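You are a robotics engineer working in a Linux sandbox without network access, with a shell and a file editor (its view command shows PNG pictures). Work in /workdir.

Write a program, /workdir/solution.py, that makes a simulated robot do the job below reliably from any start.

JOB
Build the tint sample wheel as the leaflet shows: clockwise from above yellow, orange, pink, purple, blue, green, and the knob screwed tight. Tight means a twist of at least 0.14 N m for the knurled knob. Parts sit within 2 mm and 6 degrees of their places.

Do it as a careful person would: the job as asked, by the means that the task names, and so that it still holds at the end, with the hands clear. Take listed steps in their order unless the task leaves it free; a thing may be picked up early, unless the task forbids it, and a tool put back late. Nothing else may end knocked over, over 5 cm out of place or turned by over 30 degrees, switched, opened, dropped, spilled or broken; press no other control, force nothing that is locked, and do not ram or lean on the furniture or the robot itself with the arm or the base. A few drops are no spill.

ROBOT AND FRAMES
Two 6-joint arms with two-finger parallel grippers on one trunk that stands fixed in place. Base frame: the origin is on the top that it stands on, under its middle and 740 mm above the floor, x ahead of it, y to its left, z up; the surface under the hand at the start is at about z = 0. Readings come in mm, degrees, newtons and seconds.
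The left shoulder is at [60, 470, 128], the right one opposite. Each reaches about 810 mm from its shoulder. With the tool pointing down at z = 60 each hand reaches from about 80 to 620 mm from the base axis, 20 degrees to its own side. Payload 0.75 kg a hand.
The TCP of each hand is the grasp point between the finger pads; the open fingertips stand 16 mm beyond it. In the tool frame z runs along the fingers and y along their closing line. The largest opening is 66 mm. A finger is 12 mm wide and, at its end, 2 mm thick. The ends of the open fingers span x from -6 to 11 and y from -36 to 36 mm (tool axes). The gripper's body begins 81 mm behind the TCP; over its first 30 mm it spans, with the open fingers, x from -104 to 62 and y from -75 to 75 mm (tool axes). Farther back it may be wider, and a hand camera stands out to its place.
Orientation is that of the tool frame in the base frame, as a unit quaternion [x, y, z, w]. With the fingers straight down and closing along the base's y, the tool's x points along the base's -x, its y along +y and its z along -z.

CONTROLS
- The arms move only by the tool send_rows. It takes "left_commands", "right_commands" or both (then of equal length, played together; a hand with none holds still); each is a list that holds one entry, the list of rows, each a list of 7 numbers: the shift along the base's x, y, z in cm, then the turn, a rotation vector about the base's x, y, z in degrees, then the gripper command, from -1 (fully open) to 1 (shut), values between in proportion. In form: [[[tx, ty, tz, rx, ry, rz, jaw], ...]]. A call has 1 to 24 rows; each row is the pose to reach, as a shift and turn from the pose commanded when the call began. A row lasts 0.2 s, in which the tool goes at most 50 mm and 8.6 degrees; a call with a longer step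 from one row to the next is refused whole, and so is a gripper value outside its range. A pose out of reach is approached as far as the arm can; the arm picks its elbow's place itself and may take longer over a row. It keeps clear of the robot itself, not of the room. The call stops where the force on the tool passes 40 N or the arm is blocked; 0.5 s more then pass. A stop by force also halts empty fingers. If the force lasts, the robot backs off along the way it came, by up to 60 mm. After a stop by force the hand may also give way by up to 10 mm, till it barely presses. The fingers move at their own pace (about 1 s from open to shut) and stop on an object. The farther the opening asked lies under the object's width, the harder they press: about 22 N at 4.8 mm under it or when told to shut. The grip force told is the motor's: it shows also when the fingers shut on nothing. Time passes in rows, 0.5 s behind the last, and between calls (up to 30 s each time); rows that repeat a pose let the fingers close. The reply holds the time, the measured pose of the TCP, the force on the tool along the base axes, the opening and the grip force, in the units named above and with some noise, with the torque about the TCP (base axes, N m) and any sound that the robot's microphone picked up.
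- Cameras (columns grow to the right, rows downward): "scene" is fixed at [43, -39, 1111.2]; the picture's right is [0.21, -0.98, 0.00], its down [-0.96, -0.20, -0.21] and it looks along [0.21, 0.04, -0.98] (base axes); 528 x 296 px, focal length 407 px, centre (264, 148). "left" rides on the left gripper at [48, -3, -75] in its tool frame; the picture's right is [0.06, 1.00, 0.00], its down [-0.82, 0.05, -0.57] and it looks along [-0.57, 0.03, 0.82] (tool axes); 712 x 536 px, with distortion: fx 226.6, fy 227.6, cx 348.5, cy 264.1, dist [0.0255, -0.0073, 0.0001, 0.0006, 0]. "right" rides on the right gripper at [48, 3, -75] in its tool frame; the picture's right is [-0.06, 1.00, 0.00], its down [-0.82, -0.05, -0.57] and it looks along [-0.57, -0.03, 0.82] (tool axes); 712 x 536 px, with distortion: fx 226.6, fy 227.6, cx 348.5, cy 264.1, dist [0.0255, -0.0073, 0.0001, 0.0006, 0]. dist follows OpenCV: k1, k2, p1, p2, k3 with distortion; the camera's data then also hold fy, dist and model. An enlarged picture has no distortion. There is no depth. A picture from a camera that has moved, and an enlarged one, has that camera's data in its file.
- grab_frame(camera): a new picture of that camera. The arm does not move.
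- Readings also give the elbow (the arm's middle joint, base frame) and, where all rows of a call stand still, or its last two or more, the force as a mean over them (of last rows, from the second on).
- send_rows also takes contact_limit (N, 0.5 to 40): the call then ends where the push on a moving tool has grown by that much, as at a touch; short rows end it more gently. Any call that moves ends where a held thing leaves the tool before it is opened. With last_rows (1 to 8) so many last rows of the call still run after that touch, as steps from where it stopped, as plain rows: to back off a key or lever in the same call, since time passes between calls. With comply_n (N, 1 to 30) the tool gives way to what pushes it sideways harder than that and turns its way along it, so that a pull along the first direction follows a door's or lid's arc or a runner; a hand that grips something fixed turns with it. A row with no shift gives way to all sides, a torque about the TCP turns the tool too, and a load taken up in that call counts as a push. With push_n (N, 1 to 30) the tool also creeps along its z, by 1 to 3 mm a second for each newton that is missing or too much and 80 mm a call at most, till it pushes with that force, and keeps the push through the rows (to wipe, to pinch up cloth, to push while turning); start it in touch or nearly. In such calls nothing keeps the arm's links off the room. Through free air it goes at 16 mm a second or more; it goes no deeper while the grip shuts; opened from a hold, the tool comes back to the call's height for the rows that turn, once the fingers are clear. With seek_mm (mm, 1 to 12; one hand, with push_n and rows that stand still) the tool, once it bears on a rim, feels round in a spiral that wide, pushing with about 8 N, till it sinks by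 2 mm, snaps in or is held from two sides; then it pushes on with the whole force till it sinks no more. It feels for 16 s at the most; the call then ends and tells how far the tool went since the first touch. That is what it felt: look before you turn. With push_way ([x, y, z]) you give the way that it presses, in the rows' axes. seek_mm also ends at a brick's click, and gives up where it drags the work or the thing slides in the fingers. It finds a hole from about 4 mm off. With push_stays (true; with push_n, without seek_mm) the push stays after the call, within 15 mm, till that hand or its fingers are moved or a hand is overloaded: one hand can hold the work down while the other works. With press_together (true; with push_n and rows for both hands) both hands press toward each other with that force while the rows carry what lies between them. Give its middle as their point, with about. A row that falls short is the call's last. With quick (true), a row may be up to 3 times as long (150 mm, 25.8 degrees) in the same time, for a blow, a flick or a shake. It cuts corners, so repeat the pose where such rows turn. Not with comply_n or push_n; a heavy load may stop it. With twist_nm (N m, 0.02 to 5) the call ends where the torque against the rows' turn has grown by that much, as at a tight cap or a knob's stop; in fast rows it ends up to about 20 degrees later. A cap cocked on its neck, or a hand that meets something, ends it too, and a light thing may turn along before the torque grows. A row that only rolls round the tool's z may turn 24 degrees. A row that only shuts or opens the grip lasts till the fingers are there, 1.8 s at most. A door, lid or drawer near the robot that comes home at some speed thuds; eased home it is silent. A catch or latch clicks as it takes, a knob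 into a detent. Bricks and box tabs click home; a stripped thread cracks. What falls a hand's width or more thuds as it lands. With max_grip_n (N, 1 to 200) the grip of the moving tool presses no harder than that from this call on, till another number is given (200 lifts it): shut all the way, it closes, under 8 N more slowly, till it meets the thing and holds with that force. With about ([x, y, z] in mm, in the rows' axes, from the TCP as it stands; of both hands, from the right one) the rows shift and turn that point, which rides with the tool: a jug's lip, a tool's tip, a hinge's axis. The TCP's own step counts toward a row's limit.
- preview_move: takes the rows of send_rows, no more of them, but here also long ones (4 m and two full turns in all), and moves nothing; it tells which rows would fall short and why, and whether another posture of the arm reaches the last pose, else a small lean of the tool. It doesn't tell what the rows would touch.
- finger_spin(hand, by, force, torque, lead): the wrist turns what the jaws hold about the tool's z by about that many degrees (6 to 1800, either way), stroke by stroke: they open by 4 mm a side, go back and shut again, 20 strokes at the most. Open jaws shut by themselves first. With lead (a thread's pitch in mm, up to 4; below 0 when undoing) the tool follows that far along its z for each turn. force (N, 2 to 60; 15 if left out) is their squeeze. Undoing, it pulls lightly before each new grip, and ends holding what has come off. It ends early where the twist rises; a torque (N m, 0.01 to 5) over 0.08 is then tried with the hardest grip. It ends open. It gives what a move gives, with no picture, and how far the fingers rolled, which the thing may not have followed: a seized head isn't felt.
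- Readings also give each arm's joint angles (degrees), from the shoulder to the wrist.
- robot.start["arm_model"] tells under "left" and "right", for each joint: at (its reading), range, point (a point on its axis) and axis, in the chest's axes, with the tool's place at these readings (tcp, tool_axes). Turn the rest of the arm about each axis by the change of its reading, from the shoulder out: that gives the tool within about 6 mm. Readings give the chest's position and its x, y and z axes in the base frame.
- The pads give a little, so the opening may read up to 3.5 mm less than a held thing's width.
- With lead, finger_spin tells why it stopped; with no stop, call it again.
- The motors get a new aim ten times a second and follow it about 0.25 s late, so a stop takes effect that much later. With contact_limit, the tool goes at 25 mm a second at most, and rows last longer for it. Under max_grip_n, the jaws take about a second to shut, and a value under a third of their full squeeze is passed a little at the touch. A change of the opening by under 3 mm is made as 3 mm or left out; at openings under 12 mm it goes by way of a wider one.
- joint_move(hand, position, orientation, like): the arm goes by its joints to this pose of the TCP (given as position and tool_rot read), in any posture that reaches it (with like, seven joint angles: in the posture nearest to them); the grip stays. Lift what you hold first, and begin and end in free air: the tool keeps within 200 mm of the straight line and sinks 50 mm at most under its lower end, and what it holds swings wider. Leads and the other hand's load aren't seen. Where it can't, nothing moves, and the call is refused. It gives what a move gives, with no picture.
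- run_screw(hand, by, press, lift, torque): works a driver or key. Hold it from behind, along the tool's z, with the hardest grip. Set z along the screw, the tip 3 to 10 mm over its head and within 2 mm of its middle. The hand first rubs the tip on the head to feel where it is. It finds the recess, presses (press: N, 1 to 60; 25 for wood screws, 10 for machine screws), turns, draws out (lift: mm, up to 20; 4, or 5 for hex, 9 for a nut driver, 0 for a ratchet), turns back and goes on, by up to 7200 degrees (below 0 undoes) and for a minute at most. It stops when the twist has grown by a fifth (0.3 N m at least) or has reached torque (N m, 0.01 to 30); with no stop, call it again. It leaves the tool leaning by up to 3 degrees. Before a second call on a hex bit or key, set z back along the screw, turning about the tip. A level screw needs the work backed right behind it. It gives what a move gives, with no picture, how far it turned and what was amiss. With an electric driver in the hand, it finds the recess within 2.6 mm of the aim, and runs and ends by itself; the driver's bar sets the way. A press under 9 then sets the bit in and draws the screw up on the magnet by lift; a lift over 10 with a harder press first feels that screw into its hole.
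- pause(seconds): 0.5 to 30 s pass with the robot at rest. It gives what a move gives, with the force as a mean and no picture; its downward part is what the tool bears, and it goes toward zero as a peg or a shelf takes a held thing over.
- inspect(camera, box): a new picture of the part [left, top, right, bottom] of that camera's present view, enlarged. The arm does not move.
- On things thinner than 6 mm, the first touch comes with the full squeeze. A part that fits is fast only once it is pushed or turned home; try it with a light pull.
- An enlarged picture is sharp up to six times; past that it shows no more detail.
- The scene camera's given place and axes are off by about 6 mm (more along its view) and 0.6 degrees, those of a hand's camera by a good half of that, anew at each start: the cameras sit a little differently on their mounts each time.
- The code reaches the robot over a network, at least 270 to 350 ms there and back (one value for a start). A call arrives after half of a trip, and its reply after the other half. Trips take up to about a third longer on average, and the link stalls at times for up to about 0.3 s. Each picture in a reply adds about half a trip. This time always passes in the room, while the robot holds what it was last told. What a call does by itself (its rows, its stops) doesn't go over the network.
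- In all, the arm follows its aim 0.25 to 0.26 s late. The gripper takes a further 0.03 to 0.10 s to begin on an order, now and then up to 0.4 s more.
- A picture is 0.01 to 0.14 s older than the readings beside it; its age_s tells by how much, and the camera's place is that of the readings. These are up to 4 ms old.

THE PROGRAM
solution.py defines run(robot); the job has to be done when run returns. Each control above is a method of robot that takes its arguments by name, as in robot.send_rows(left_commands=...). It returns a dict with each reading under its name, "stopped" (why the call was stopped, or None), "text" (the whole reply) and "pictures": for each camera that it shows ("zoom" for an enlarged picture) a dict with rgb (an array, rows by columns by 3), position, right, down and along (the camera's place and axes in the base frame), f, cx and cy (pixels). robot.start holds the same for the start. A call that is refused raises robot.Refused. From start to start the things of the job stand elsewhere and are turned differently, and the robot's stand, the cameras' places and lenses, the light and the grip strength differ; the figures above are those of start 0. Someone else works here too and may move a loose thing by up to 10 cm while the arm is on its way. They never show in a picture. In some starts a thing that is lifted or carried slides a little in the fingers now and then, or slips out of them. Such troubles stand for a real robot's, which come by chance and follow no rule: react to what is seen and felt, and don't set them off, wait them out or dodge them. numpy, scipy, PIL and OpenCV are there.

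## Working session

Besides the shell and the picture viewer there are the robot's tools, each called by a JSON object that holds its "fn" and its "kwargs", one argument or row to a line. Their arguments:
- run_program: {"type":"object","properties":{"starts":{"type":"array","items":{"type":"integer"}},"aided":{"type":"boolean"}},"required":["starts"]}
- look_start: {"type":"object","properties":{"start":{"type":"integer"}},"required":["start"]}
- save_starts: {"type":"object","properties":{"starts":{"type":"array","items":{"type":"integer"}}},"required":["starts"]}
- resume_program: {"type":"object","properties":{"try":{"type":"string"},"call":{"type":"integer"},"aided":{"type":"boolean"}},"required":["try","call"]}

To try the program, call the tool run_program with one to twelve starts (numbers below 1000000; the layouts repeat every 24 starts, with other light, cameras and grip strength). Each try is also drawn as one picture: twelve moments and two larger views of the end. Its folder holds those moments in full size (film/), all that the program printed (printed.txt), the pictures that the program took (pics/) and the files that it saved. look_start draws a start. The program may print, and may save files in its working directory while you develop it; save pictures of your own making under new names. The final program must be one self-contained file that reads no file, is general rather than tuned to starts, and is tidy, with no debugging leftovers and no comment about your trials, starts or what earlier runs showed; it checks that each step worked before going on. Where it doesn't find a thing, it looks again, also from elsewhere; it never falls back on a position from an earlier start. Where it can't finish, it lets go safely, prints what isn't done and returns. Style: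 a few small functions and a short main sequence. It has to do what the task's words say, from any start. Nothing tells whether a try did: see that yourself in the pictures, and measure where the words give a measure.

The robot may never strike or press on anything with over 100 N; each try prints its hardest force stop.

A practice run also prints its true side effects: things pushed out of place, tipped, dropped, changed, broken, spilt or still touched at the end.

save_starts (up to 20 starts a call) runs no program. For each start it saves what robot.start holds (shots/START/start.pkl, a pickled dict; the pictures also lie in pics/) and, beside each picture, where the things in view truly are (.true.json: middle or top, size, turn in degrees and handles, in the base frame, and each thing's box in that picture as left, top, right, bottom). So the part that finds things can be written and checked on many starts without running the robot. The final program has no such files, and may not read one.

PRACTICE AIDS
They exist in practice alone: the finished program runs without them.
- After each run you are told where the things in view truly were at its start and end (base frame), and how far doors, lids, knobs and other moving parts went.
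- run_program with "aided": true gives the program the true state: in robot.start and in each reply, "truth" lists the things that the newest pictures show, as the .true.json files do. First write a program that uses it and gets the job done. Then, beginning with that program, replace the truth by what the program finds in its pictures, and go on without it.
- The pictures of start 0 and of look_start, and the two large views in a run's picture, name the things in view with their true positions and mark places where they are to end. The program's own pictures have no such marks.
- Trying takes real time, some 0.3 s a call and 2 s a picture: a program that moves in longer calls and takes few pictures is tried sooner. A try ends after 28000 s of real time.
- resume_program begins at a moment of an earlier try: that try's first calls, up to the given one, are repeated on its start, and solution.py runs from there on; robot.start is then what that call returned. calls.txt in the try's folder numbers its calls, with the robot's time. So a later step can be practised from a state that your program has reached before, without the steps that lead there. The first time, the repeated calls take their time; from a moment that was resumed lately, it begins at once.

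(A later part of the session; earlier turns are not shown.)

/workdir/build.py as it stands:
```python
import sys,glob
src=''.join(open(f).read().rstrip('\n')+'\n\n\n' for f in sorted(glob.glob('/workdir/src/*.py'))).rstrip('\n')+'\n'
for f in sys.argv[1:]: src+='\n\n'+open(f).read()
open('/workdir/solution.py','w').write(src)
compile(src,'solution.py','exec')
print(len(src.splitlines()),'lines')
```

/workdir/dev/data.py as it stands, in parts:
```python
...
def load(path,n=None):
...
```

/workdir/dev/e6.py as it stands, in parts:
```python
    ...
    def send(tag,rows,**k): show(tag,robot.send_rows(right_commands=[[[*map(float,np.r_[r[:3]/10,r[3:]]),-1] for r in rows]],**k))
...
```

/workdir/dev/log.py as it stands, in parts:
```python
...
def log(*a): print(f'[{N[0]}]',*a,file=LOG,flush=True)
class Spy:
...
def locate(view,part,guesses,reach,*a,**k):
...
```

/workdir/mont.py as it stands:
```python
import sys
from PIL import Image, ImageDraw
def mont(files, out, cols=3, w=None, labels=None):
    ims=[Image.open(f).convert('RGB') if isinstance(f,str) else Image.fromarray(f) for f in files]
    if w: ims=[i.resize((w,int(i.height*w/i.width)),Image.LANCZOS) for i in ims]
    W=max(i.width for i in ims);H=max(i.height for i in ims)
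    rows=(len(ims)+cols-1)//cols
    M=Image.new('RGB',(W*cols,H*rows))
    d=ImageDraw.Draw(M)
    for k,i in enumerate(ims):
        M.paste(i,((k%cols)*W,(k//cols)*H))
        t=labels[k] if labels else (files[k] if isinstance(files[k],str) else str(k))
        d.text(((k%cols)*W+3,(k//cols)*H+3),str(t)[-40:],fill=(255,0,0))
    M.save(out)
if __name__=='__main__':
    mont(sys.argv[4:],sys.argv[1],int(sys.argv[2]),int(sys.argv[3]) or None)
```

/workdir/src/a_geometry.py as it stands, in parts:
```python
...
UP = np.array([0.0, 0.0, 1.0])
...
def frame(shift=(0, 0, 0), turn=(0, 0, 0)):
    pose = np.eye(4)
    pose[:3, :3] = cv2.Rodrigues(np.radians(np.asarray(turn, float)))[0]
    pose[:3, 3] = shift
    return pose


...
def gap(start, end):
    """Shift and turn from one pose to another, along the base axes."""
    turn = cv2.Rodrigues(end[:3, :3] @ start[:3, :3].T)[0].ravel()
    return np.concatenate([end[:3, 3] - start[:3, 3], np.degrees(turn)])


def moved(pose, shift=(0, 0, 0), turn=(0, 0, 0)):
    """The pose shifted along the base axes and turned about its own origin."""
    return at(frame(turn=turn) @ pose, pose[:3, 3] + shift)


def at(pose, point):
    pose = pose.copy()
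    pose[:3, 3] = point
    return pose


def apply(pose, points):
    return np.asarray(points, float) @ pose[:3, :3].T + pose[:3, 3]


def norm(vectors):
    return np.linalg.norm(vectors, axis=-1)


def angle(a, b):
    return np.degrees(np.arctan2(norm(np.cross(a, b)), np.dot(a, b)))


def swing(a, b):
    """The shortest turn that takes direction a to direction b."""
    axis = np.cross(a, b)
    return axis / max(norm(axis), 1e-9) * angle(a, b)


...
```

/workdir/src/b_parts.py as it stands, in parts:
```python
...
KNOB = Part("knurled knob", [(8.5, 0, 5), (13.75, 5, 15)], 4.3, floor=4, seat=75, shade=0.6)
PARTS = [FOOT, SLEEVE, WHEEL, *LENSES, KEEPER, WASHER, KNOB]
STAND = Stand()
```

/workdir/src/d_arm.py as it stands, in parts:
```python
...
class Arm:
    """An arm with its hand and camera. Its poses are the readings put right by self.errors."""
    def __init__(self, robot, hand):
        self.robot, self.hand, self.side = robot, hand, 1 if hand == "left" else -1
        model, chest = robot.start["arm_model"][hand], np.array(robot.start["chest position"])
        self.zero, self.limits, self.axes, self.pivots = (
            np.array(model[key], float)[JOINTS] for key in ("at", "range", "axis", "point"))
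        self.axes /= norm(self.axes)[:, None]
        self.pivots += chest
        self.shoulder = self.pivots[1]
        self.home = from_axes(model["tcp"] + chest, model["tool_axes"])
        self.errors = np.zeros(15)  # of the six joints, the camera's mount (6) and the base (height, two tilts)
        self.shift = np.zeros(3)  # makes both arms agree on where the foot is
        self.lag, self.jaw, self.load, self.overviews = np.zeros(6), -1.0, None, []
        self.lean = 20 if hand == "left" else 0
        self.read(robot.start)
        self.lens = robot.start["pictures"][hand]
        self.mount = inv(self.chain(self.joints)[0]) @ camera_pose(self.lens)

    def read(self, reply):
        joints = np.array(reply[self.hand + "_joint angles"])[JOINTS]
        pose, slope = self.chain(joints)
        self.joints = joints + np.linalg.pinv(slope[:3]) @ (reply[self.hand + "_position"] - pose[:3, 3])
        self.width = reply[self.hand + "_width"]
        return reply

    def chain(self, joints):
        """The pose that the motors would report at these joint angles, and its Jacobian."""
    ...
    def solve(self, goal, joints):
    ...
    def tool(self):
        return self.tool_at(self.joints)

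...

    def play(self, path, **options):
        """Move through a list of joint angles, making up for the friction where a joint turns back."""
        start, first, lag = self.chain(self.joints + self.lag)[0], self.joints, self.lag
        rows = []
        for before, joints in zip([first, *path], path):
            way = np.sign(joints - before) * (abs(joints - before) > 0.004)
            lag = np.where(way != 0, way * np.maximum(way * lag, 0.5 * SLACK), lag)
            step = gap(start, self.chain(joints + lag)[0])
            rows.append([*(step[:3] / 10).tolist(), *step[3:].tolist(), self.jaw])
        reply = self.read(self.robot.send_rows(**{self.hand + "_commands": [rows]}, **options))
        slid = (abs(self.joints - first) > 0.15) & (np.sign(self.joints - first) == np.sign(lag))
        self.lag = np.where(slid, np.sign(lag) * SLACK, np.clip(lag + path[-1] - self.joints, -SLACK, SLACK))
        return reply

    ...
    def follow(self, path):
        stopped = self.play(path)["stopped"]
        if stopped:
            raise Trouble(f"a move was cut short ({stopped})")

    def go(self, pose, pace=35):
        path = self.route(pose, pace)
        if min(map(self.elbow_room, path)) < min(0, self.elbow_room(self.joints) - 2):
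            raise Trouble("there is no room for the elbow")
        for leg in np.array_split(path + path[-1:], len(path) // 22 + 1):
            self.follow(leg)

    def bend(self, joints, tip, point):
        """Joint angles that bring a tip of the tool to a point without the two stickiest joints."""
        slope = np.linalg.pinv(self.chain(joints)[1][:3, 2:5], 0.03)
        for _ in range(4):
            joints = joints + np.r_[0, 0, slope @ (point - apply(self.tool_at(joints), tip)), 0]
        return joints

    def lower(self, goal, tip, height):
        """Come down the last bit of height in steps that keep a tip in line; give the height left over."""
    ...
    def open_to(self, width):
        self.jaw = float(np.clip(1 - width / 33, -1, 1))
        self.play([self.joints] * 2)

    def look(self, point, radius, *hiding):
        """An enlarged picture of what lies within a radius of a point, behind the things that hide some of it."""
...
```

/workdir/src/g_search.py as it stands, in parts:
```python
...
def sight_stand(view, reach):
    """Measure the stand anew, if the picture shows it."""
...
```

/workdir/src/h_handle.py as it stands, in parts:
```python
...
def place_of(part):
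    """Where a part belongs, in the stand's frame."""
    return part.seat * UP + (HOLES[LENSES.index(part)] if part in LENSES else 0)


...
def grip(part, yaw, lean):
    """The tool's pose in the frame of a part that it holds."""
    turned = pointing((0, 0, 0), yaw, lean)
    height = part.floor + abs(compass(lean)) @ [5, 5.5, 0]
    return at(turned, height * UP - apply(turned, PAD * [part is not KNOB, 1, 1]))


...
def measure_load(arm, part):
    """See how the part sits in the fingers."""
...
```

```bash
cd /workdir && python3 - <<'E'
s=open('src/d_arm.py').read()
s=s.replace("""        self.read(robot.start)
        self.lens =""","""        self.read(robot.start)
        self.aim = self.chain(self.joints)[0]  # the commanded pose
        self.lens =""")
s=s.replace("""        reply = self.read(self.robot.send_rows(**{self.hand + "_commands": [rows]}, **options))
        slid =""","""        reply = self.send(rows, **options)
        slid =""")
s=s.replace("""            step = gap(start, self.chain(joints + lag)[0])
            rows.append([*(step[:3] / 10).tolist(), *step[3:].tolist(), self.jaw])
""","""            rows.append(gap(start, self.chain(joints + lag)[0]))
""")
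s=s.replace('''    def play(self, path, **options):''','''    def send(self, steps, **options):
        """Send shifts and turns from the commanded pose, and keep track of that pose."""
        rows = [[*(step[:3] / 10).tolist(), *step[3:].tolist(), self.jaw] for step in steps]
        reply = self.read(self.robot.send_rows(**{self.hand + "_commands": [rows]}, **options))
        self.aim = self.chain(self.joints)[0] if reply["stopped"] else moved(self.aim, steps[-1][:3], steps[-1][3:])
        return reply

    def take_aim(self):
        """Command the present pose outright, so that the commanded pose is known exactly."""
        self.aim = self.chain(self.joints)[0]
        self.read(self.robot.joint_move(hand=self.hand, position=self.aim[:3, 3].tolist(),
                                        orientation=Rotation.from_matrix(self.aim[:3, :3]).as_quat().tolist()))

    def roll(self, to, pace=20, **options):
        """Turn the last joint alone to an angle."""
        turns = np.linspace(0, to - self.joints[5], int(abs(to - self.joints[5]) / pace) + 2)[1:]
        return self.send([np.r_[0, 0, 0, turn * self.aim[:3, 2]] for turn in turns], **options)

    def play(self, path, **options):''')
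open('src/d_arm.py','w').write(s)
E
cat > dev/k2.py <<'E'
def run(robot):
    try: _k(Spy(robot))
    except Exception: log(traceback.format_exc());print(traceback.format_exc()[-600:])
def _k(robot):
    s0=pickle.load(open('/workdir/shots/0/start.pkl','rb'))
    class R: pass
    r=R();r.start=s0
    arm=Arm(r,'right');arm.robot=robot;arm.read(robot.start);arm.jaw=1.0
    arm.errors=np.array([0,0.66,-0.2,0.67,-0.72,-4.64,-3.92,-1.02,6.43,-0.26,0.32,-0.61,-0.13,0.6,-0.12])
    STAND.home=np.array([360.44,-42.77,0]);STAND.pose=frame(STAND.home,(0,0,12))
    for p in PARTS[1:-1]: STAND.places[p]=place_of(p)
    arm.load=inv(grip(KNOB,0,0))
    arm.take_aim()
    def see():
        v=arm.look(apply(arm.tool,[0,0,12]),22)
        k=TRUTH.get('knurled knob');log('  truth',k and (k['centre'],k['yaw'],k['tilt']),[(n,t['centre'],t['yaw']) for n,t in TRUTH.items() if 'foot' in n or 'lens wheel' in n])
        pose,sup,_=locate(v,KNOB,[frame(apply(arm.tool,[0,0,12])*[1,1,0]+z*UP) for z in range(73,92,3)],5)
        return pose if sup>0.7 else None
    def roll(to,rate,**o):
        a=arm.joints[5]
        rep=arm.roll(to,rate,**o)
        log(f'  roll {a:.0f}->{to:.0f} got {arm.joints[5]:.1f} M',rep['right_moment'],'F',rep['right_force'],'tcp',arm.tool[:3,3],'w',arm.width,rep['stopped'],'cmd-q',arm.solve(arm.aim,arm.joints)-arm.joints)
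        return rep
    roll(-140,20)
    measure_load(arm,KNOB)
    view = arm.look(apply(STAND.pose, 30 * UP), 100, KNOB);log(sight_stand(view,8))
    level = moved(KNOB.pose, turn=swing(KNOB.pose[:3, 2], STAND.pose[:3, 2]))
    entry=at(level, apply(STAND.pose, 78 * UP)) @ inv(arm.load)
    arm.lower(entry, arm.load[:3, 3], 19)
    pose=see()
    for stroke in range(16):
        stop=None
        for to in (0,150):
            stop=roll(to,15,twist_nm=0.2)['stopped']
            if stop: break
        if stop:
            log(LAST[0]['text'][-300:])
            r=robot.pause(seconds=1);log('  pause M',r['right_moment']);arm.read(r)
        pose=see()
        if pose is None or pose[2,3]>86:
            log('not entered');
            if stroke>1: break
            roll(0,20);roll(-150,20);continue
        arm.open_to(38)
        roll(0,20);pose=see();roll(-150,20)
        if pose is None: break
        tip=np.array([0,0,11.]);aim=arm.bend(arm.joints,tip,apply(pose,[0,0,9]));arm.follow([aim,aim]);log('  aim',apply(arm.tool,tip)-apply(pose,[0,0,9]))
        arm.open_to(0)
    arm.open_to(40)
E
python3 build.py dev/log.py dev/k2.py
```

```text
1113 lines
```

{"fn": "resume_program", "kwargs": {
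  "try": "017_start0",
  "call": 478,
  "aided": true
}}

```text
start 0: the program ran to its end; ended at 1018 s after 90 calls; force stops 0; side effects: tint knob is still touched; tint pink does not stay where it was left; tint orange does not stay where it was left; tint yellow does not stay where it was left; picture: runs/019_start0/film.png
truly, at the start (base frame, mm): spacer sleeve middle [212.0, 130.0, 11.0], turned -64.0 degrees; lens wheel middle [389.0, 275.0, 27.0], turned -87.0 degrees; yellow sample lens middle [319.0, -337.0, 21.0], turned 28.0 degrees; orange sample lens middle [247.0, -226.0, 21.0], turned -56.0 degrees; pink sample lens middle [339.0, -403.0, 21.0], turned -90.0 degrees; purple sample lens middle [215.0, -446.0, 11.0], turned 19.0 degrees; blue sample lens middle [339.0, -247.0, 21.0], turned -90.0 degrees; green sample lens middle [202.0, -327.0, 9.0], turned 89.0 degrees; keeper disc middle [429.0, -257.0, 20.0], turned -90.0 degrees; nylon washer middle [429.0, -350.0, 22.0], turned -90.0 degrees; knurled knob middle [460.0, -393.0, 20.0], turned -22.0 degrees; right tint wheel parts board middle [359.0, -325.0, 12.0], turned -90.0 degrees; left tint wheel parts board middle [372.0, 256.0, 12.0], turned -87.0 degrees
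truly, at the end (base frame, mm): lens wheel middle [340.0, -38.0, 49.0], turned -68.0 degrees; yellow sample lens middle [399.0, -15.0, 52.0], turned 49.0 degrees; orange sample lens middle [390.0, -78.0, 53.0], turned -64.0 degrees; pink sample lens middle [330.0, -102.0, 50.0], turned -110.0 degrees; purple sample lens middle [280.0, -63.0, 45.0], turned 65.0 degrees; blue sample lens middle [289.0, 3.0, 47.0], turned -177.0 degrees; green sample lens middle [349.0, 24.0, 47.0], turned 27.0 degrees; keeper disc middle [339.0, -38.0, 66.0], turned -30.0 degrees; nylon washer middle [339.0, -38.0, 76.0], turned -93.0 degrees; knurled knob middle [338.0, -37.0, 86.0], turned -140.0 degrees; wheel foot middle [340.0, -38.0, 49.0], turned -80.0 degrees; tint wheel leaflet middle [617.0, -124.0, 133.0], turned -88.0 degrees; right tint wheel parts board middle [358.0, -327.0, 12.0], turned -90.0 degrees; left tint wheel parts board middle [368.0, 257.0, 12.0], turned -87.0 degrees
```

```bash
cd /workdir && cut -c1-250 runs/019_start0/log.txt | grep -v "^left_\|^chest\|^right_\|^right joints"
```

```text
[1] joint_move {'hand': 'right', 'position': [361.7998878893659, -48.50021692354934, 139.00016797347544], 'orientation': [-0.510268114580531, 0.8598944717540385, -0.004081779141532908, -0.013830682134766523]} t: 857.1
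[2]   roll -7->-140 got -139.4 M [-0.03, -0.05, -0.07] F [-1.0, -0.9, 0.2] tcp [361.28 -45.32 129.69] w 26.6 None cmd-q [ 0.02 -0.91 -0.2  -0.02 -0.1  -0.59]
[2] > measure_load right knurled knob
[3]    locate knurled knob sup 0.93 n 77 <[360.13 -46.04 110.13] z[0.03 0.01 1.  ]> d [-0.3  -0.33  3.42  0.22 -0.55  0.  ]
[4]    locate STAND sup 0.69 n 489 <[360.31 -43.31  -0.89] z[-0.    0.01  1.  ]> d [-0.13 -0.54 -0.89 -0.31 -0.18 -0.03]
[4] True
[5]        [ 0.49 -0.01 18.7 ] F [3.4 3.8 1.8]
[6]        [-0.69 -0.48 12.6 ] F [5.5 6.3 0.8]
[7]        [-0.33 -0.6  11.9 ] F [3.1 2.5 0.5]
[8]        [-0.33  0.52  9.52] F [3.7 4.1 2.4]
[9]        [ 0.02 -0.08  4.61] F [4.  6.3 1.7]
[10]        [ 0.08 -0.05  4.51] F [4.3 7.1 7. ]
[11]        [ 0.1  -0.03  4.51] F [4.5 6.  6.1]
[12]        [0.13 0.02 4.52] F [3.4 4.4 8.7]
[13]        [0.15 0.04 4.42] F [3.4 4.6 9. ]
[13]    lower -> 4.42 tilt [ 0.13 -0.26  0.66] joints [  55.   36.   60.   -1.   85. -139.]
[14]   truth ([359.0, -45.0, 90.0], -151.0, 0) [('lens wheel', [359.0, -45.0, 45.0], -78.0), ('wheel foot', [359.0, -45.0, 45.0], -90.0)]
[14]    locate knurled knob sup 0.96 n 80 <[360.27 -42.99  81.64] z[-0.01 -0.01  1.  ]> d [-0.38 -0.59 -0.36  0.3  -0.4   0.  ]
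[15]   roll -139->0 got -0.6 M [-0.15, 0.12, 0.07] F [3.0, 3.3, 8.7] tcp [360.47 -42.71 100.63] w 26.6 None cmd-q [ 0.15 -0.85  0.2   0.24 -0.67  0.72]
[16]   roll -1->150 got 150.2 M [-0.06, -0.03, 0.11] F [-0.7, -2.5, 1.5] tcp [360.58 -42.4  100.25] w 26.6 None cmd-q [ 0.16 -0.72 -0.11  0.17 -0.25  0.51]
[17]   truth ([359.0, -45.0, 89.0], -79.0, 0) [('lens wheel', [359.0, -45.0, 45.0], -78.0), ('wheel foot', [359.0, -45.0, 45.0], -90.0)]
[17]    locate knurled knob sup 0.99 n 83 <[360.54 -43.11  80.87] z[-0.01 -0.01  1.  ]> d [-0.04 -0.7  -1.13  0.44 -0.3  -0.  ]
[18]    open_to 38.00 -> 37.4
[19]   roll 150->0 got 1.1 M [0.07, -0.03, -0.07] F [-2.5, -4.8, -0.8] tcp [359.27 -42.3   98.56] w 37.4 None cmd-q [ 0.16 -0.74 -0.4  -0.15 -0.08 -0.78]
[20]   truth ([359.0, -45.0, 89.0], -79.0, 0) [('lens wheel', [359.0, -45.0, 45.0], -78.0), ('wheel foot', [359.0, -45.0, 45.0], -90.0)]
[20]    locate knurled knob sup 0.93 n 77 <[360.58 -42.84  80.88] z[0. 0. 1.]> d [ 1.39 -0.54 -1.12 -0.23  0.05  0.  ]
[21]   roll 1->-150 got -150.3 M [-0.05, 0.03, -0.04] F [-1.2, -2.3, -0.2] tcp [359.77 -42.7   98.54] w 37.4 None cmd-q [ 0.13 -0.9  -0.14  0.11 -0.39 -0.46]
[22]   aim [0.59 0.45 0.55]
[23]    open_to 0.00 -> 26.7
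[24]   roll -151->0 got -1.0 M [-0.1, 0.1, 0.14] F [-0.7, -1.8, 1.3] tcp [360.26 -42.81 101.01] w 26.6 None cmd-q [ 0.06 -0.92 -0.51 -0.05 -0.38  0.91]
[25]   roll -1->150 got 150.3 M [-0.02, 0.12, 0.08] F [-2.9, -3.5, 0.4] tcp [360.56 -41.81 100.63] w 26.6 None cmd-q [ 0.05 -1.14 -0.21 -0.13 -0.42  0.61]
[26]   truth ([359.0, -45.0, 88.0], -19.0, 0) [('lens wheel', [359.0, -45.0, 45.0], -78.0), ('wheel foot', [359.0, -45.0, 45.0], -90.0)]
[26]    locate knurled knob sup 0.98 n 81 <[360.33 -42.84  80.04] z[-0.   -0.01  1.  ]> d [-0.22 -0.93 -1.96  0.83 -0.07 -0.  ]
[27]    open_to 38.00 -> 37.6
[28]   roll 151->0 got 0.8 M [-0.06, 0.01, -0.07] F [1.8, 3.0, 1.3] tcp [361.16 -41.21 100.43] w 37.6 None cmd-q [ 0.04 -1.06 -0.37 -0.06 -0.   -0.69]
[29]   truth ([359.0, -45.0, 88.0], -20.0, 0) [('lens wheel', [359.0, -45.0, 45.0], -78.0), ('wheel foot', [359.0, -45.0, 45.0], -90.0)]
[29]    locate knurled knob sup 0.93 n 85 <[360.63 -42.61  79.7 ] z[ 0. -0.  1.]> d [-0.57 -1.35 -2.3   0.16  0.09  0.  ]
[30]   roll 1->-150 got -150.2 M [-0.04, 0.01, -0.08] F [2.4, 4.0, 2.0] tcp [361.66 -41.41 100.23] w 37.6 None cmd-q [ 0.03 -1.12 -0.31  0.11 -0.03 -0.47]
[31]   aim [-1.78 -0.51 -2.89]
[32]    open_to 0.00 -> 26.9
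[33]   roll -150->0 got -0.9 M [0.25, 0.06, 0.11] F [-1.6, -6.5, 0.3] tcp [362.68 -45.9   96.77] w 26.9 None cmd-q [ 0.47 -1.22 -0.36  0.31  0.01  0.72]
[34]   roll -1->150 got 150.0 M [0.14, 0.0, 0.08] F [-2.5, -6.5, 1.0] tcp [361.69 -49.19  96.43] w 26.9 None cmd-q [ 0.66 -1.32 -0.25  0.13 -1.03  0.71]
[35]   truth ([360.0, -50.0, 87.0], 35.0, 0) [('lens wheel', [360.0, -51.0, 45.0], -85.0), ('wheel foot', [360.0, -51.0, 45.0], -96.0)]
[35]    locate knurled knob sup 0.99 n 85 <[361.38 -48.72  78.65] z[-0.   -0.01  1.  ]> d [-0.08  0.83 -3.35  0.4  -0.03  0.  ]
[36]    open_to 38.00 -> 37.8
[37]   roll 150->0 got 0.9 M [0.09, 0.01, -0.07] F [-1.3, -2.2, -0.7] tcp [359.86 -45.    96.58] w 37.8 None cmd-q [ 0.24 -1.22 -0.39  0.1  -0.21 -0.58]
[38]   truth ([360.0, -50.0, 87.0], 35.0, 0) [('lens wheel', [360.0, -51.0, 45.0], -85.0), ('wheel foot', [360.0, -50.0, 45.0], -96.0)]
[38]    locate knurled knob sup 0.97 n 88 <[361.36 -48.39  78.62] z[0. 0. 1.]> d [ 1.63 -3.17 -3.38 -0.08  0.07  0.  ]
[39]   roll 1->-150 got -149.8 M [0.05, -0.07, -0.06] F [-1.9, -3.1, -1.2] tcp [359.36 -45.1   96.18] w 37.8 None cmd-q [ 0.21 -1.29 -0.35  0.06 -0.34 -0.77]
[40]   aim [0.36 0.71 0.1 ]
[41]    open_to 0.00 -> 27.0
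[42]   roll -151->0 got -0.7 M [0.09, 0.07, 0.14] F [-3.4, -5.6, -1.1] tcp [361.05 -48.31  99.49] w 26.6 None cmd-q [ 0.13 -1.23 -0.71 -0.06 -0.6   0.69]
[43]   roll -1->150 got 150.1 M [-0.09, 0.25, 0.08] F [-0.3, -1.8, 0.1] tcp [361.55 -46.91  99.31] w 26.6 None cmd-q [ 0.07 -1.32 -0.57 -0.02 -0.33  0.58]
[44]   truth ([360.0, -50.0, 86.0], 101.0, 0) [('lens wheel', [360.0, -51.0, 45.0], -85.0), ('wheel foot', [360.0, -50.0, 45.0], -96.0)]
[44]    locate knurled knob sup 0.99 n 82 <[361.65 -48.61  77.52] z[-0.01 -0.    1.  ]> d [ 0.09 -1.28 -4.48  0.28 -0.32  0.  ]
[45]    open_to 38.00 -> 37.4
[46]   roll 150->0 got 1.1 M [0.12, 0.01, -0.09] F [-3.8, -4.8, -1.6] tcp [361.65 -46.61 100.51] w 37.4 None cmd-q [ 0.07 -1.22 -0.52 -0.04 -0.32 -0.81]
[47]   truth ([360.0, -50.0, 86.0], 101.0, 0) [('lens wheel', [360.0, -51.0, 45.0], -85.0), ('wheel foot', [360.0, -50.0, 45.0], -96.0)]
[47]    locate knurled knob sup 0.96 n 87 <[361.61 -48.53  77.77] z[0. 0. 1.]> d [-0.07 -1.52 -4.23 -0.01  0.18  0.  ]
[48]   roll 1->-150 got -149.9 M [0.05, -0.07, -0.06] F [-0.7, 0.1, -0.8] tcp [362.65 -45.81 100.72] w 37.4 None cmd-q [ 0.08 -1.28 -0.37  0.03 -0.14 -0.9 ]
[49]   aim [-0.17 -0.11 -0.57]
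[50]    open_to 0.00 -> 26.7
[51]   roll -150->0 got -1.0 M [-0.02, 0.21, 0.1] F [4.5, 6.9, 1.7] tcp [361.44 -47.8   96.7 ] w 26.6 None cmd-q [ 0.06 -1.13 -0.43  0.01  0.46  0.59]
[52]   roll -1->150 got 149.9 M [0.22, 0.01, 0.12] F [2.9, 3.4, 0.6] tcp [361.44 -47.9   95.81] w 26.6 None cmd-q [ 0.09 -1.15 -0.56 -0.05  0.6   0.68]
[53]   truth ([360.0, -51.0, 85.0], 165.0, 0) [('lens wheel', [360.0, -51.0, 45.0], -85.0), ('wheel foot', [360.0, -51.0, 45.0], -97.0)]
[53]    locate knurled knob sup 1.00 n 83 <[361.78 -48.95  76.8 ] z[ 0.   -0.01  1.  ]> d [ 0.29 -0.63 -5.2   0.41  0.12 -0.  ]
[54]    open_to 38.00 -> 37.6
[55]   roll 150->0 got 1.2 M [0.11, 0.02, -0.08] F [-1.2, -1.9, -0.4] tcp [360.54 -50.    95.96] w 37.6 None cmd-q [ 0.07 -1.09 -0.66  0.12  0.06 -0.91]
[56]   truth ([360.0, -51.0, 85.0], 165.0, 0) [('lens wheel', [360.0, -51.0, 45.0], -85.0), ('wheel foot', [360.0, -51.0, 45.0], -97.0)]
[56]    locate knurled knob sup 0.92 n 76 <[361.53 -48.81  76.64] z[-0.  0.  1.]> d [ 0.99  1.73 -5.36 -0.08 -0.03 -0.  ]
[57]   roll 1->-150 got -150.3 M [-0.04, 0.06, -0.07] F [2.4, 2.8, 1.1] tcp [360.44 -48.8   96.99] w 37.6 None cmd-q [ 0.04 -1.11 -0.41 -0.02  0.04 -0.6 ]
[58]   aim [ 0.08 -0.57  0.15]
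[59]    open_to 0.00 -> 27.0
[60]   roll -151->0 got -1.0 M [0.0, 0.21, 0.11] F [0.5, -0.6, 1.5] tcp [361.44 -48.    96.5 ] w 27.0 None cmd-q [ 0.03 -1.08 -0.49 -0.11 -0.02  0.68]
[61]   roll -1->150 got 150.4 M [-0.01, 0.25, 0.11] F [0.8, 1.2, 0.5] tcp [361.64 -47.9   96.19] w 27.0 None cmd-q [-0.01 -1.19 -0.36  0.04 -0.1   0.27]
[62]   truth ([360.0, -51.0, 84.0], -136.0, 0) [('lens wheel', [360.0, -51.0, 45.0], -85.0), ('wheel foot', [360.0, -51.0, 45.0], -97.0)]
[62]    locate knurled knob sup 0.99 n 86 <[361.61 -48.92  75.68] z[-0.   -0.01  1.  ]> d [-0.12 -0.56 -6.32  0.43 -0.21 -0.  ]
[63]    open_to 38.00 -> 38.1
[64]   roll 151->0 got 0.6 M [0.04, -0.07, -0.03] F [-3.4, -4.3, -1.7] tcp [361.34 -48.1   96.28] w 38.1 None cmd-q [-0.01 -1.15 -0.41  0.01 -0.15 -0.52]
[65]   truth ([360.0, -51.0, 84.0], -136.0, 0) [('lens wheel', [360.0, -51.0, 45.0], -85.0), ('wheel foot', [360.0, -51.0, 45.0], -97.0)]
[65]    locate knurled knob sup 0.95 n 86 <[361.42 -48.42  75.43] z[ 0.01 -0.01  1.  ]> d [ 0.    0.15 -6.57  0.36  0.39  0.  ]
[66]   roll 1->-150 got -149.7 M [0.07, -0.07, -0.03] F [-0.8, -0.6, -0.3] tcp [361.34 -48.1   95.79] w 38.1 None cmd-q [-0.   -1.2  -0.41 -0.01 -0.13 -0.81]
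[67]   aim [-0.08 -0.05  0.36]
[68]    open_to 0.00 -> 26.7
[69]   roll -150->0 got -0.9 M [0.18, 0.11, 0.12] F [-0.3, -0.8, 0.5] tcp [361.43 -47.3   95.9 ] w 26.6 None cmd-q [-0.05 -1.14 -0.42 -0.01  0.05  0.58]
[70]   roll -1->150 got 150.1 M [0.09, 0.18, 0.07] F [-2.0, -3.0, -0.5] tcp [361.44 -48.39  95.39] w 26.6 None cmd-q [ 0.05 -1.21 -0.41 -0.09 -0.21  0.47]
[71]   truth ([360.0, -51.0, 83.0], -77.0, 0) [('lens wheel', [360.0, -51.0, 45.0], -85.0), ('wheel foot', [360.0, -51.0, 45.0], -97.0)]
[71]    locate knurled knob sup 0.99 n 82 <[361.37 -48.81  74.73] z[-0.   -0.01  1.  ]> d [-0.12  0.06 -7.27  0.41 -0.22  0.  ]
[72]    open_to 38.00 -> 37.4
[73]   roll 150->0 got 0.8 M [-0.04, 0.08, -0.06] F [0.6, 0.8, -0.8] tcp [361.64 -48.5   95.88] w 37.4 None cmd-q [ 0.04 -1.14 -0.44 -0.01 -0.17 -0.62]
[74]   truth ([360.0, -51.0, 83.0], -77.0, 0) [('lens wheel', [360.0, -51.0, 45.0], -85.0), ('wheel foot', [360.0, -51.0, 45.0], -97.0)]
[74]    locate knurled knob sup 0.96 n 87 <[361.66 -48.65  74.58] z[-0.    0.01  1.  ]> d [-0.06  0.32 -7.42 -0.31 -0.1  -0.  ]
[75]   roll 1->-150 got -150.1 M [0.08, -0.02, -0.07] F [1.2, 1.3, -0.5] tcp [361.94 -47.69  95.  ] w 37.4 None cmd-q [ 0.03 -1.21 -0.48 -0.04  0.12 -0.51]
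[76]   aim [-0.25 -0.23  0.42]
[77]    open_to 0.00 -> 26.6
[78] STOPPED send_rows stopped in row 11 (right hand): the torque grew by the amount asked; the commanded pose is now the measured one t: 997.9 left_position: [325.6, 442.2, 253.6] left_tool_rot: [-0.015, 1.0, 0.022, 0.01] left_force: [0.5, -0.6, -0.
[78]   roll -150->0 got -21.3 M [0.02, 0.01, -0.07] F [-1.1, -2.0, -0.1] tcp [359.05 -52.89  95.23] w 23.7 stopped in row 11 (right hand): the torque grew by the amount asked; the commanded pose is now the measured one cmd-q [0. 0. 0. 0. 0. 0.]
[78] w: [190.0, -284.9, 334.1]
stopped in row 11 (right hand): the torque grew by the amount asked; the commanded pose is now the measured one
[79] pause {'seconds': 1} t: 999.7
[79]   pause M [0.08, -0.07, -0.04]
[80]   truth ([359.0, -46.0, 83.0], -162.0, 0) [('lens wheel', [359.0, -46.0, 45.0], -91.0), ('wheel foot', [359.0, -46.0, 45.0], -103.0)]
[80]    locate knurled knob sup 0.98 n 56 <[360.12 -44.06  74.37] z[-0.    0.01  1.  ]> d [ 1.23  9.51 -7.63 -0.61 -0.05  0.  ]
[81]    open_to 38.00 -> 37.8
[82]   roll -21->0 got -0.6 M [-0.02, 0.02, 0.09] F [-0.8, -1.0, 0.3] tcp [361.24 -54.    95.19] w 37.8 None cmd-q [-0.01 -0.04  0.06  0.72  0.04  0.59]
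[83]   truth ([359.0, -46.0, 83.0], -162.0, 0) [('lens wheel', [359.0, -46.0, 45.0], -91.0), ('wheel foot', [359.0, -46.0, 45.0], -103.0)]
[83]    locate knurled knob sup 0.96 n 66 <[360.04 -44.11  74.63] z[ 0.01 -0.    1.  ]> d [-1.18 10.62 -7.37  0.    0.59  0.  ]
[84]   roll -1->-150 got -149.4 M [0.22, -0.12, -0.28] F [1.5, -3.7, 0.8] tcp [374.89 -57.44 103.46] w 37.9 None cmd-q [ 2.09 -1.86  4.86 -0.97 -3.7   0.01]
[85]   aim [ 4.45 -0.68 -0.22]
[86]    open_to 0.00 -> 0.0
[87]   roll -150->0 got -0.2 M [0.13, 0.09, 0.13] F [5.6, 1.5, 2.1] tcp [361.25 -48.05  86.06] w 0.0 None cmd-q [ 1.46 -0.31  0.54  1.32 -0.2   0.26]
[88]   roll -0->150 got 149.5 M [-0.05, -0.04, 0.17] F [-1.3, -12.8, 3.1] tcp [363.96 -55.78  89.12] w 0.0 None cmd-q [ 2.1  -2.44  4.77  1.62 -6.21  0.75]
[89]   truth ([345.0, -38.0, 83.0], -138.0, 0) [('lens wheel', [345.0, -39.0, 45.0], -66.0), ('wheel foot', [345.0, -38.0, 45.0], -78.0)]
[89]    locate knurled knob sup 0.40 n 19 <[373.87 -64.56  67.73] z[-0.83 -0.06  0.55]> d [ 11.04  -8.17 -14.27   3.94 -56.5    0.02]
[89] not entered
[90]    open_to 40.00 -> 38.2
```

```bash
cd /workdir && sed -n '476,481p;550,560p' runs/019_start0/calls.txt; python3 mont.py pics/m.png 2 800 runs/019_start0/v071_*.jpg runs/019_start0/v080_*.jpg runs/019_start0/v014_*.jpg runs/019_start0/v035_*.jpg
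```

```text
476 848.7 s send_rows
477 852.6 s send_rows
478 856.1 s send_rows
479 857.1 s joint_move
480 859.3 s send_rows
481 859.7 s inspect
550 984.7 s send_rows
551 987.1 s send_rows
552 987.5 s inspect
553 990.4 s send_rows
554 991.6 s send_rows
555 993.1 s send_rows
556 997.9 s send_rows
557 999.7 s pause
558 1000.1 s inspect
559 1001.8 s send_rows
560 1003.0 s send_rows
```

View /workdir/pics/m.png

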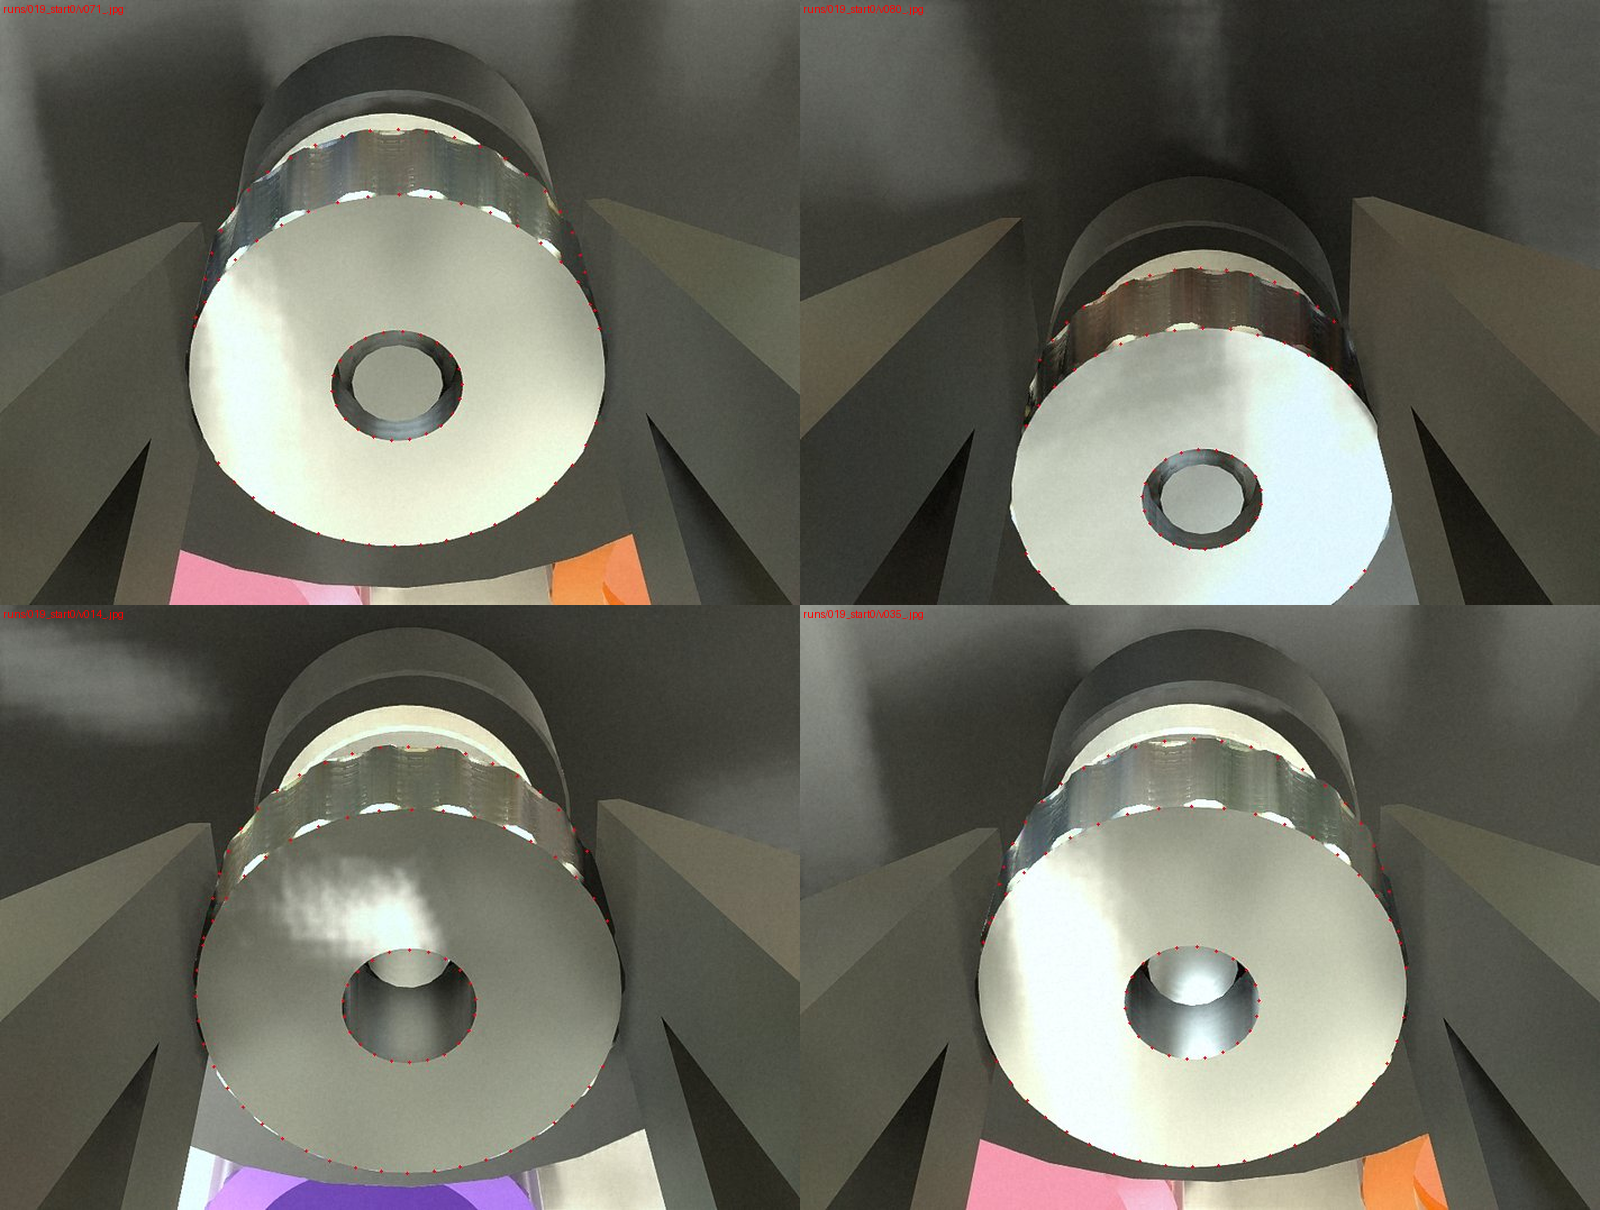

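```bash
cd /workdir && cat > dev/k3.py <<'E'
def run(robot):
    try: _k(Spy(robot))
    except Exception: log(traceback.format_exc());print(traceback.format_exc()[-600:])
def _k(robot):
    s0=pickle.load(open('/workdir/shots/0/start.pkl','rb'))
    class R: pass
    r=R();r.start=s0
    arm=Arm(r,'right');arm.robot=robot;arm.read(robot.start);arm.jaw=1-38/33
    arm.errors=np.array([0,0.66,-0.2,0.67,-0.72,-4.64,-3.92,-1.02,6.43,-0.26,0.32,-0.61,-0.13,0.6,-0.12])
    arm.aim=arm.chain(arm.joints+[0.03,-1.21,-0.48,-0.04,0.12,-0.51])[0]
    def see():
        v=arm.look(apply(arm.tool,[0,0,12]),22)
        k=TRUTH.get('knurled knob');log('  truth',k and (k['centre'],k['yaw'],k['tilt']),[(n,t['centre'],t['yaw']) for n,t in TRUTH.items() if 'foot' in n or 'lens wheel' in n])
        pose,sup,_=locate(v,KNOB,[frame(apply(arm.tool,[0,0,12])*[1,1,0]+z*UP) for z in range(73,92,3)],5)
        if pose is not None: log('  in tool',apply(inv(arm.tool),apply(pose,[0,0,10])))
        return pose if sup>0.7 else None
    pose=see()
    tip=np.array([2.5,0,8.]);point=apply(pose,[0,0,10])
    for i in range(5):
        aim=arm.bend(arm.joints,tip,point);arm.follow([aim,aim]);e=apply(arm.tool,tip)-point;log('  aim',e)
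        if norm(e[:2])<0.7 and abs(e[2])<1: break
    arm.open_to(0);see()
    def step(d,n=2):
        rep=arm.send([np.r_[0,0,0,d*min(1,(k+1)/n)*arm.aim[:3,2]] for k in range(n+3)])
        c=arm.solve(arm.aim,arm.joints)-arm.joints
        log(f'  step {d} q {arm.joints[5]:.1f} lead {c[5]:.2f} Mz',rep['right_moment'][2],'w',arm.width,'G',rep['right_grasp_force'],rep['stopped'])
        return c[5]
    step(40,10);see()
    hits=0
    for i in range(60):
        c=step(2)
        if i%3==2 or c>1.3: see()
        hits+=c>1.3
        if hits>12: break
    step(-2);see()
    arm.open_to(40);see()
    arm.go(moved(arm.tool,40*UP),pace=20);see()
E
python3 build.py dev/log.py dev/k3.py
```

```text
1101 lines
```

{"fn": "resume_program", "kwargs": {
  "try": "019_start0",
  "call": 553,
  "aided": true
}}

```text
start 0: the program ran to its end; ended at 1132 s after 95 calls; force stops 0; side effects: none; picture: runs/020_start0/film.png
truly, at the start (base frame, mm): spacer sleeve middle [212.0, 130.0, 11.0], turned -64.0 degrees; lens wheel middle [389.0, 275.0, 27.0], turned -87.0 degrees; yellow sample lens middle [319.0, -337.0, 21.0], turned 28.0 degrees; orange sample lens middle [247.0, -226.0, 21.0], turned -56.0 degrees; pink sample lens middle [339.0, -403.0, 21.0], turned -90.0 degrees; purple sample lens middle [215.0, -446.0, 11.0], turned 19.0 degrees; blue sample lens middle [339.0, -247.0, 21.0], turned -90.0 degrees; green sample lens middle [202.0, -327.0, 9.0], turned 89.0 degrees; keeper disc middle [429.0, -257.0, 20.0], turned -90.0 degrees; nylon washer middle [429.0, -350.0, 22.0], turned -90.0 degrees; knurled knob middle [460.0, -393.0, 20.0], turned -22.0 degrees; right tint wheel parts board middle [359.0, -325.0, 12.0], turned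 -90.0 degrees; left tint wheel parts board middle [372.0, 256.0, 12.0], turned -87.0 degrees
truly, at the end (base frame, mm): lens wheel middle [359.0, -54.0, 45.0], turned -89.0 degrees; yellow sample lens middle [423.0, -52.0, 45.0], turned 28.0 degrees; orange sample lens middle [392.0, -109.0, 45.0], turned -84.0 degrees; pink sample lens middle [328.0, -110.0, 45.0], turned -130.0 degrees; purple sample lens middle [295.0, -56.0, 45.0], turned 45.0 degrees; blue sample lens middle [326.0, 2.0, 48.0], turned 163.0 degrees; green sample lens middle [389.0, 1.0, 44.0], turned 6.0 degrees; keeper disc middle [359.0, -55.0, 62.0], turned -51.0 degrees; knurled knob middle [359.0, -54.0, 83.0], turned -154.0 degrees; wheel foot middle [359.0, -54.0, 45.0], turned -100.0 degrees; tint wheel leaflet middle [617.0, -124.0, 133.0], turned -88.0 degrees; right tint wheel parts board middle [358.0, -327.0, 12.0], turned -90.0 degrees; left tint wheel parts board middle [368.0, 257.0, 12.0], turned -87.0 degrees
```

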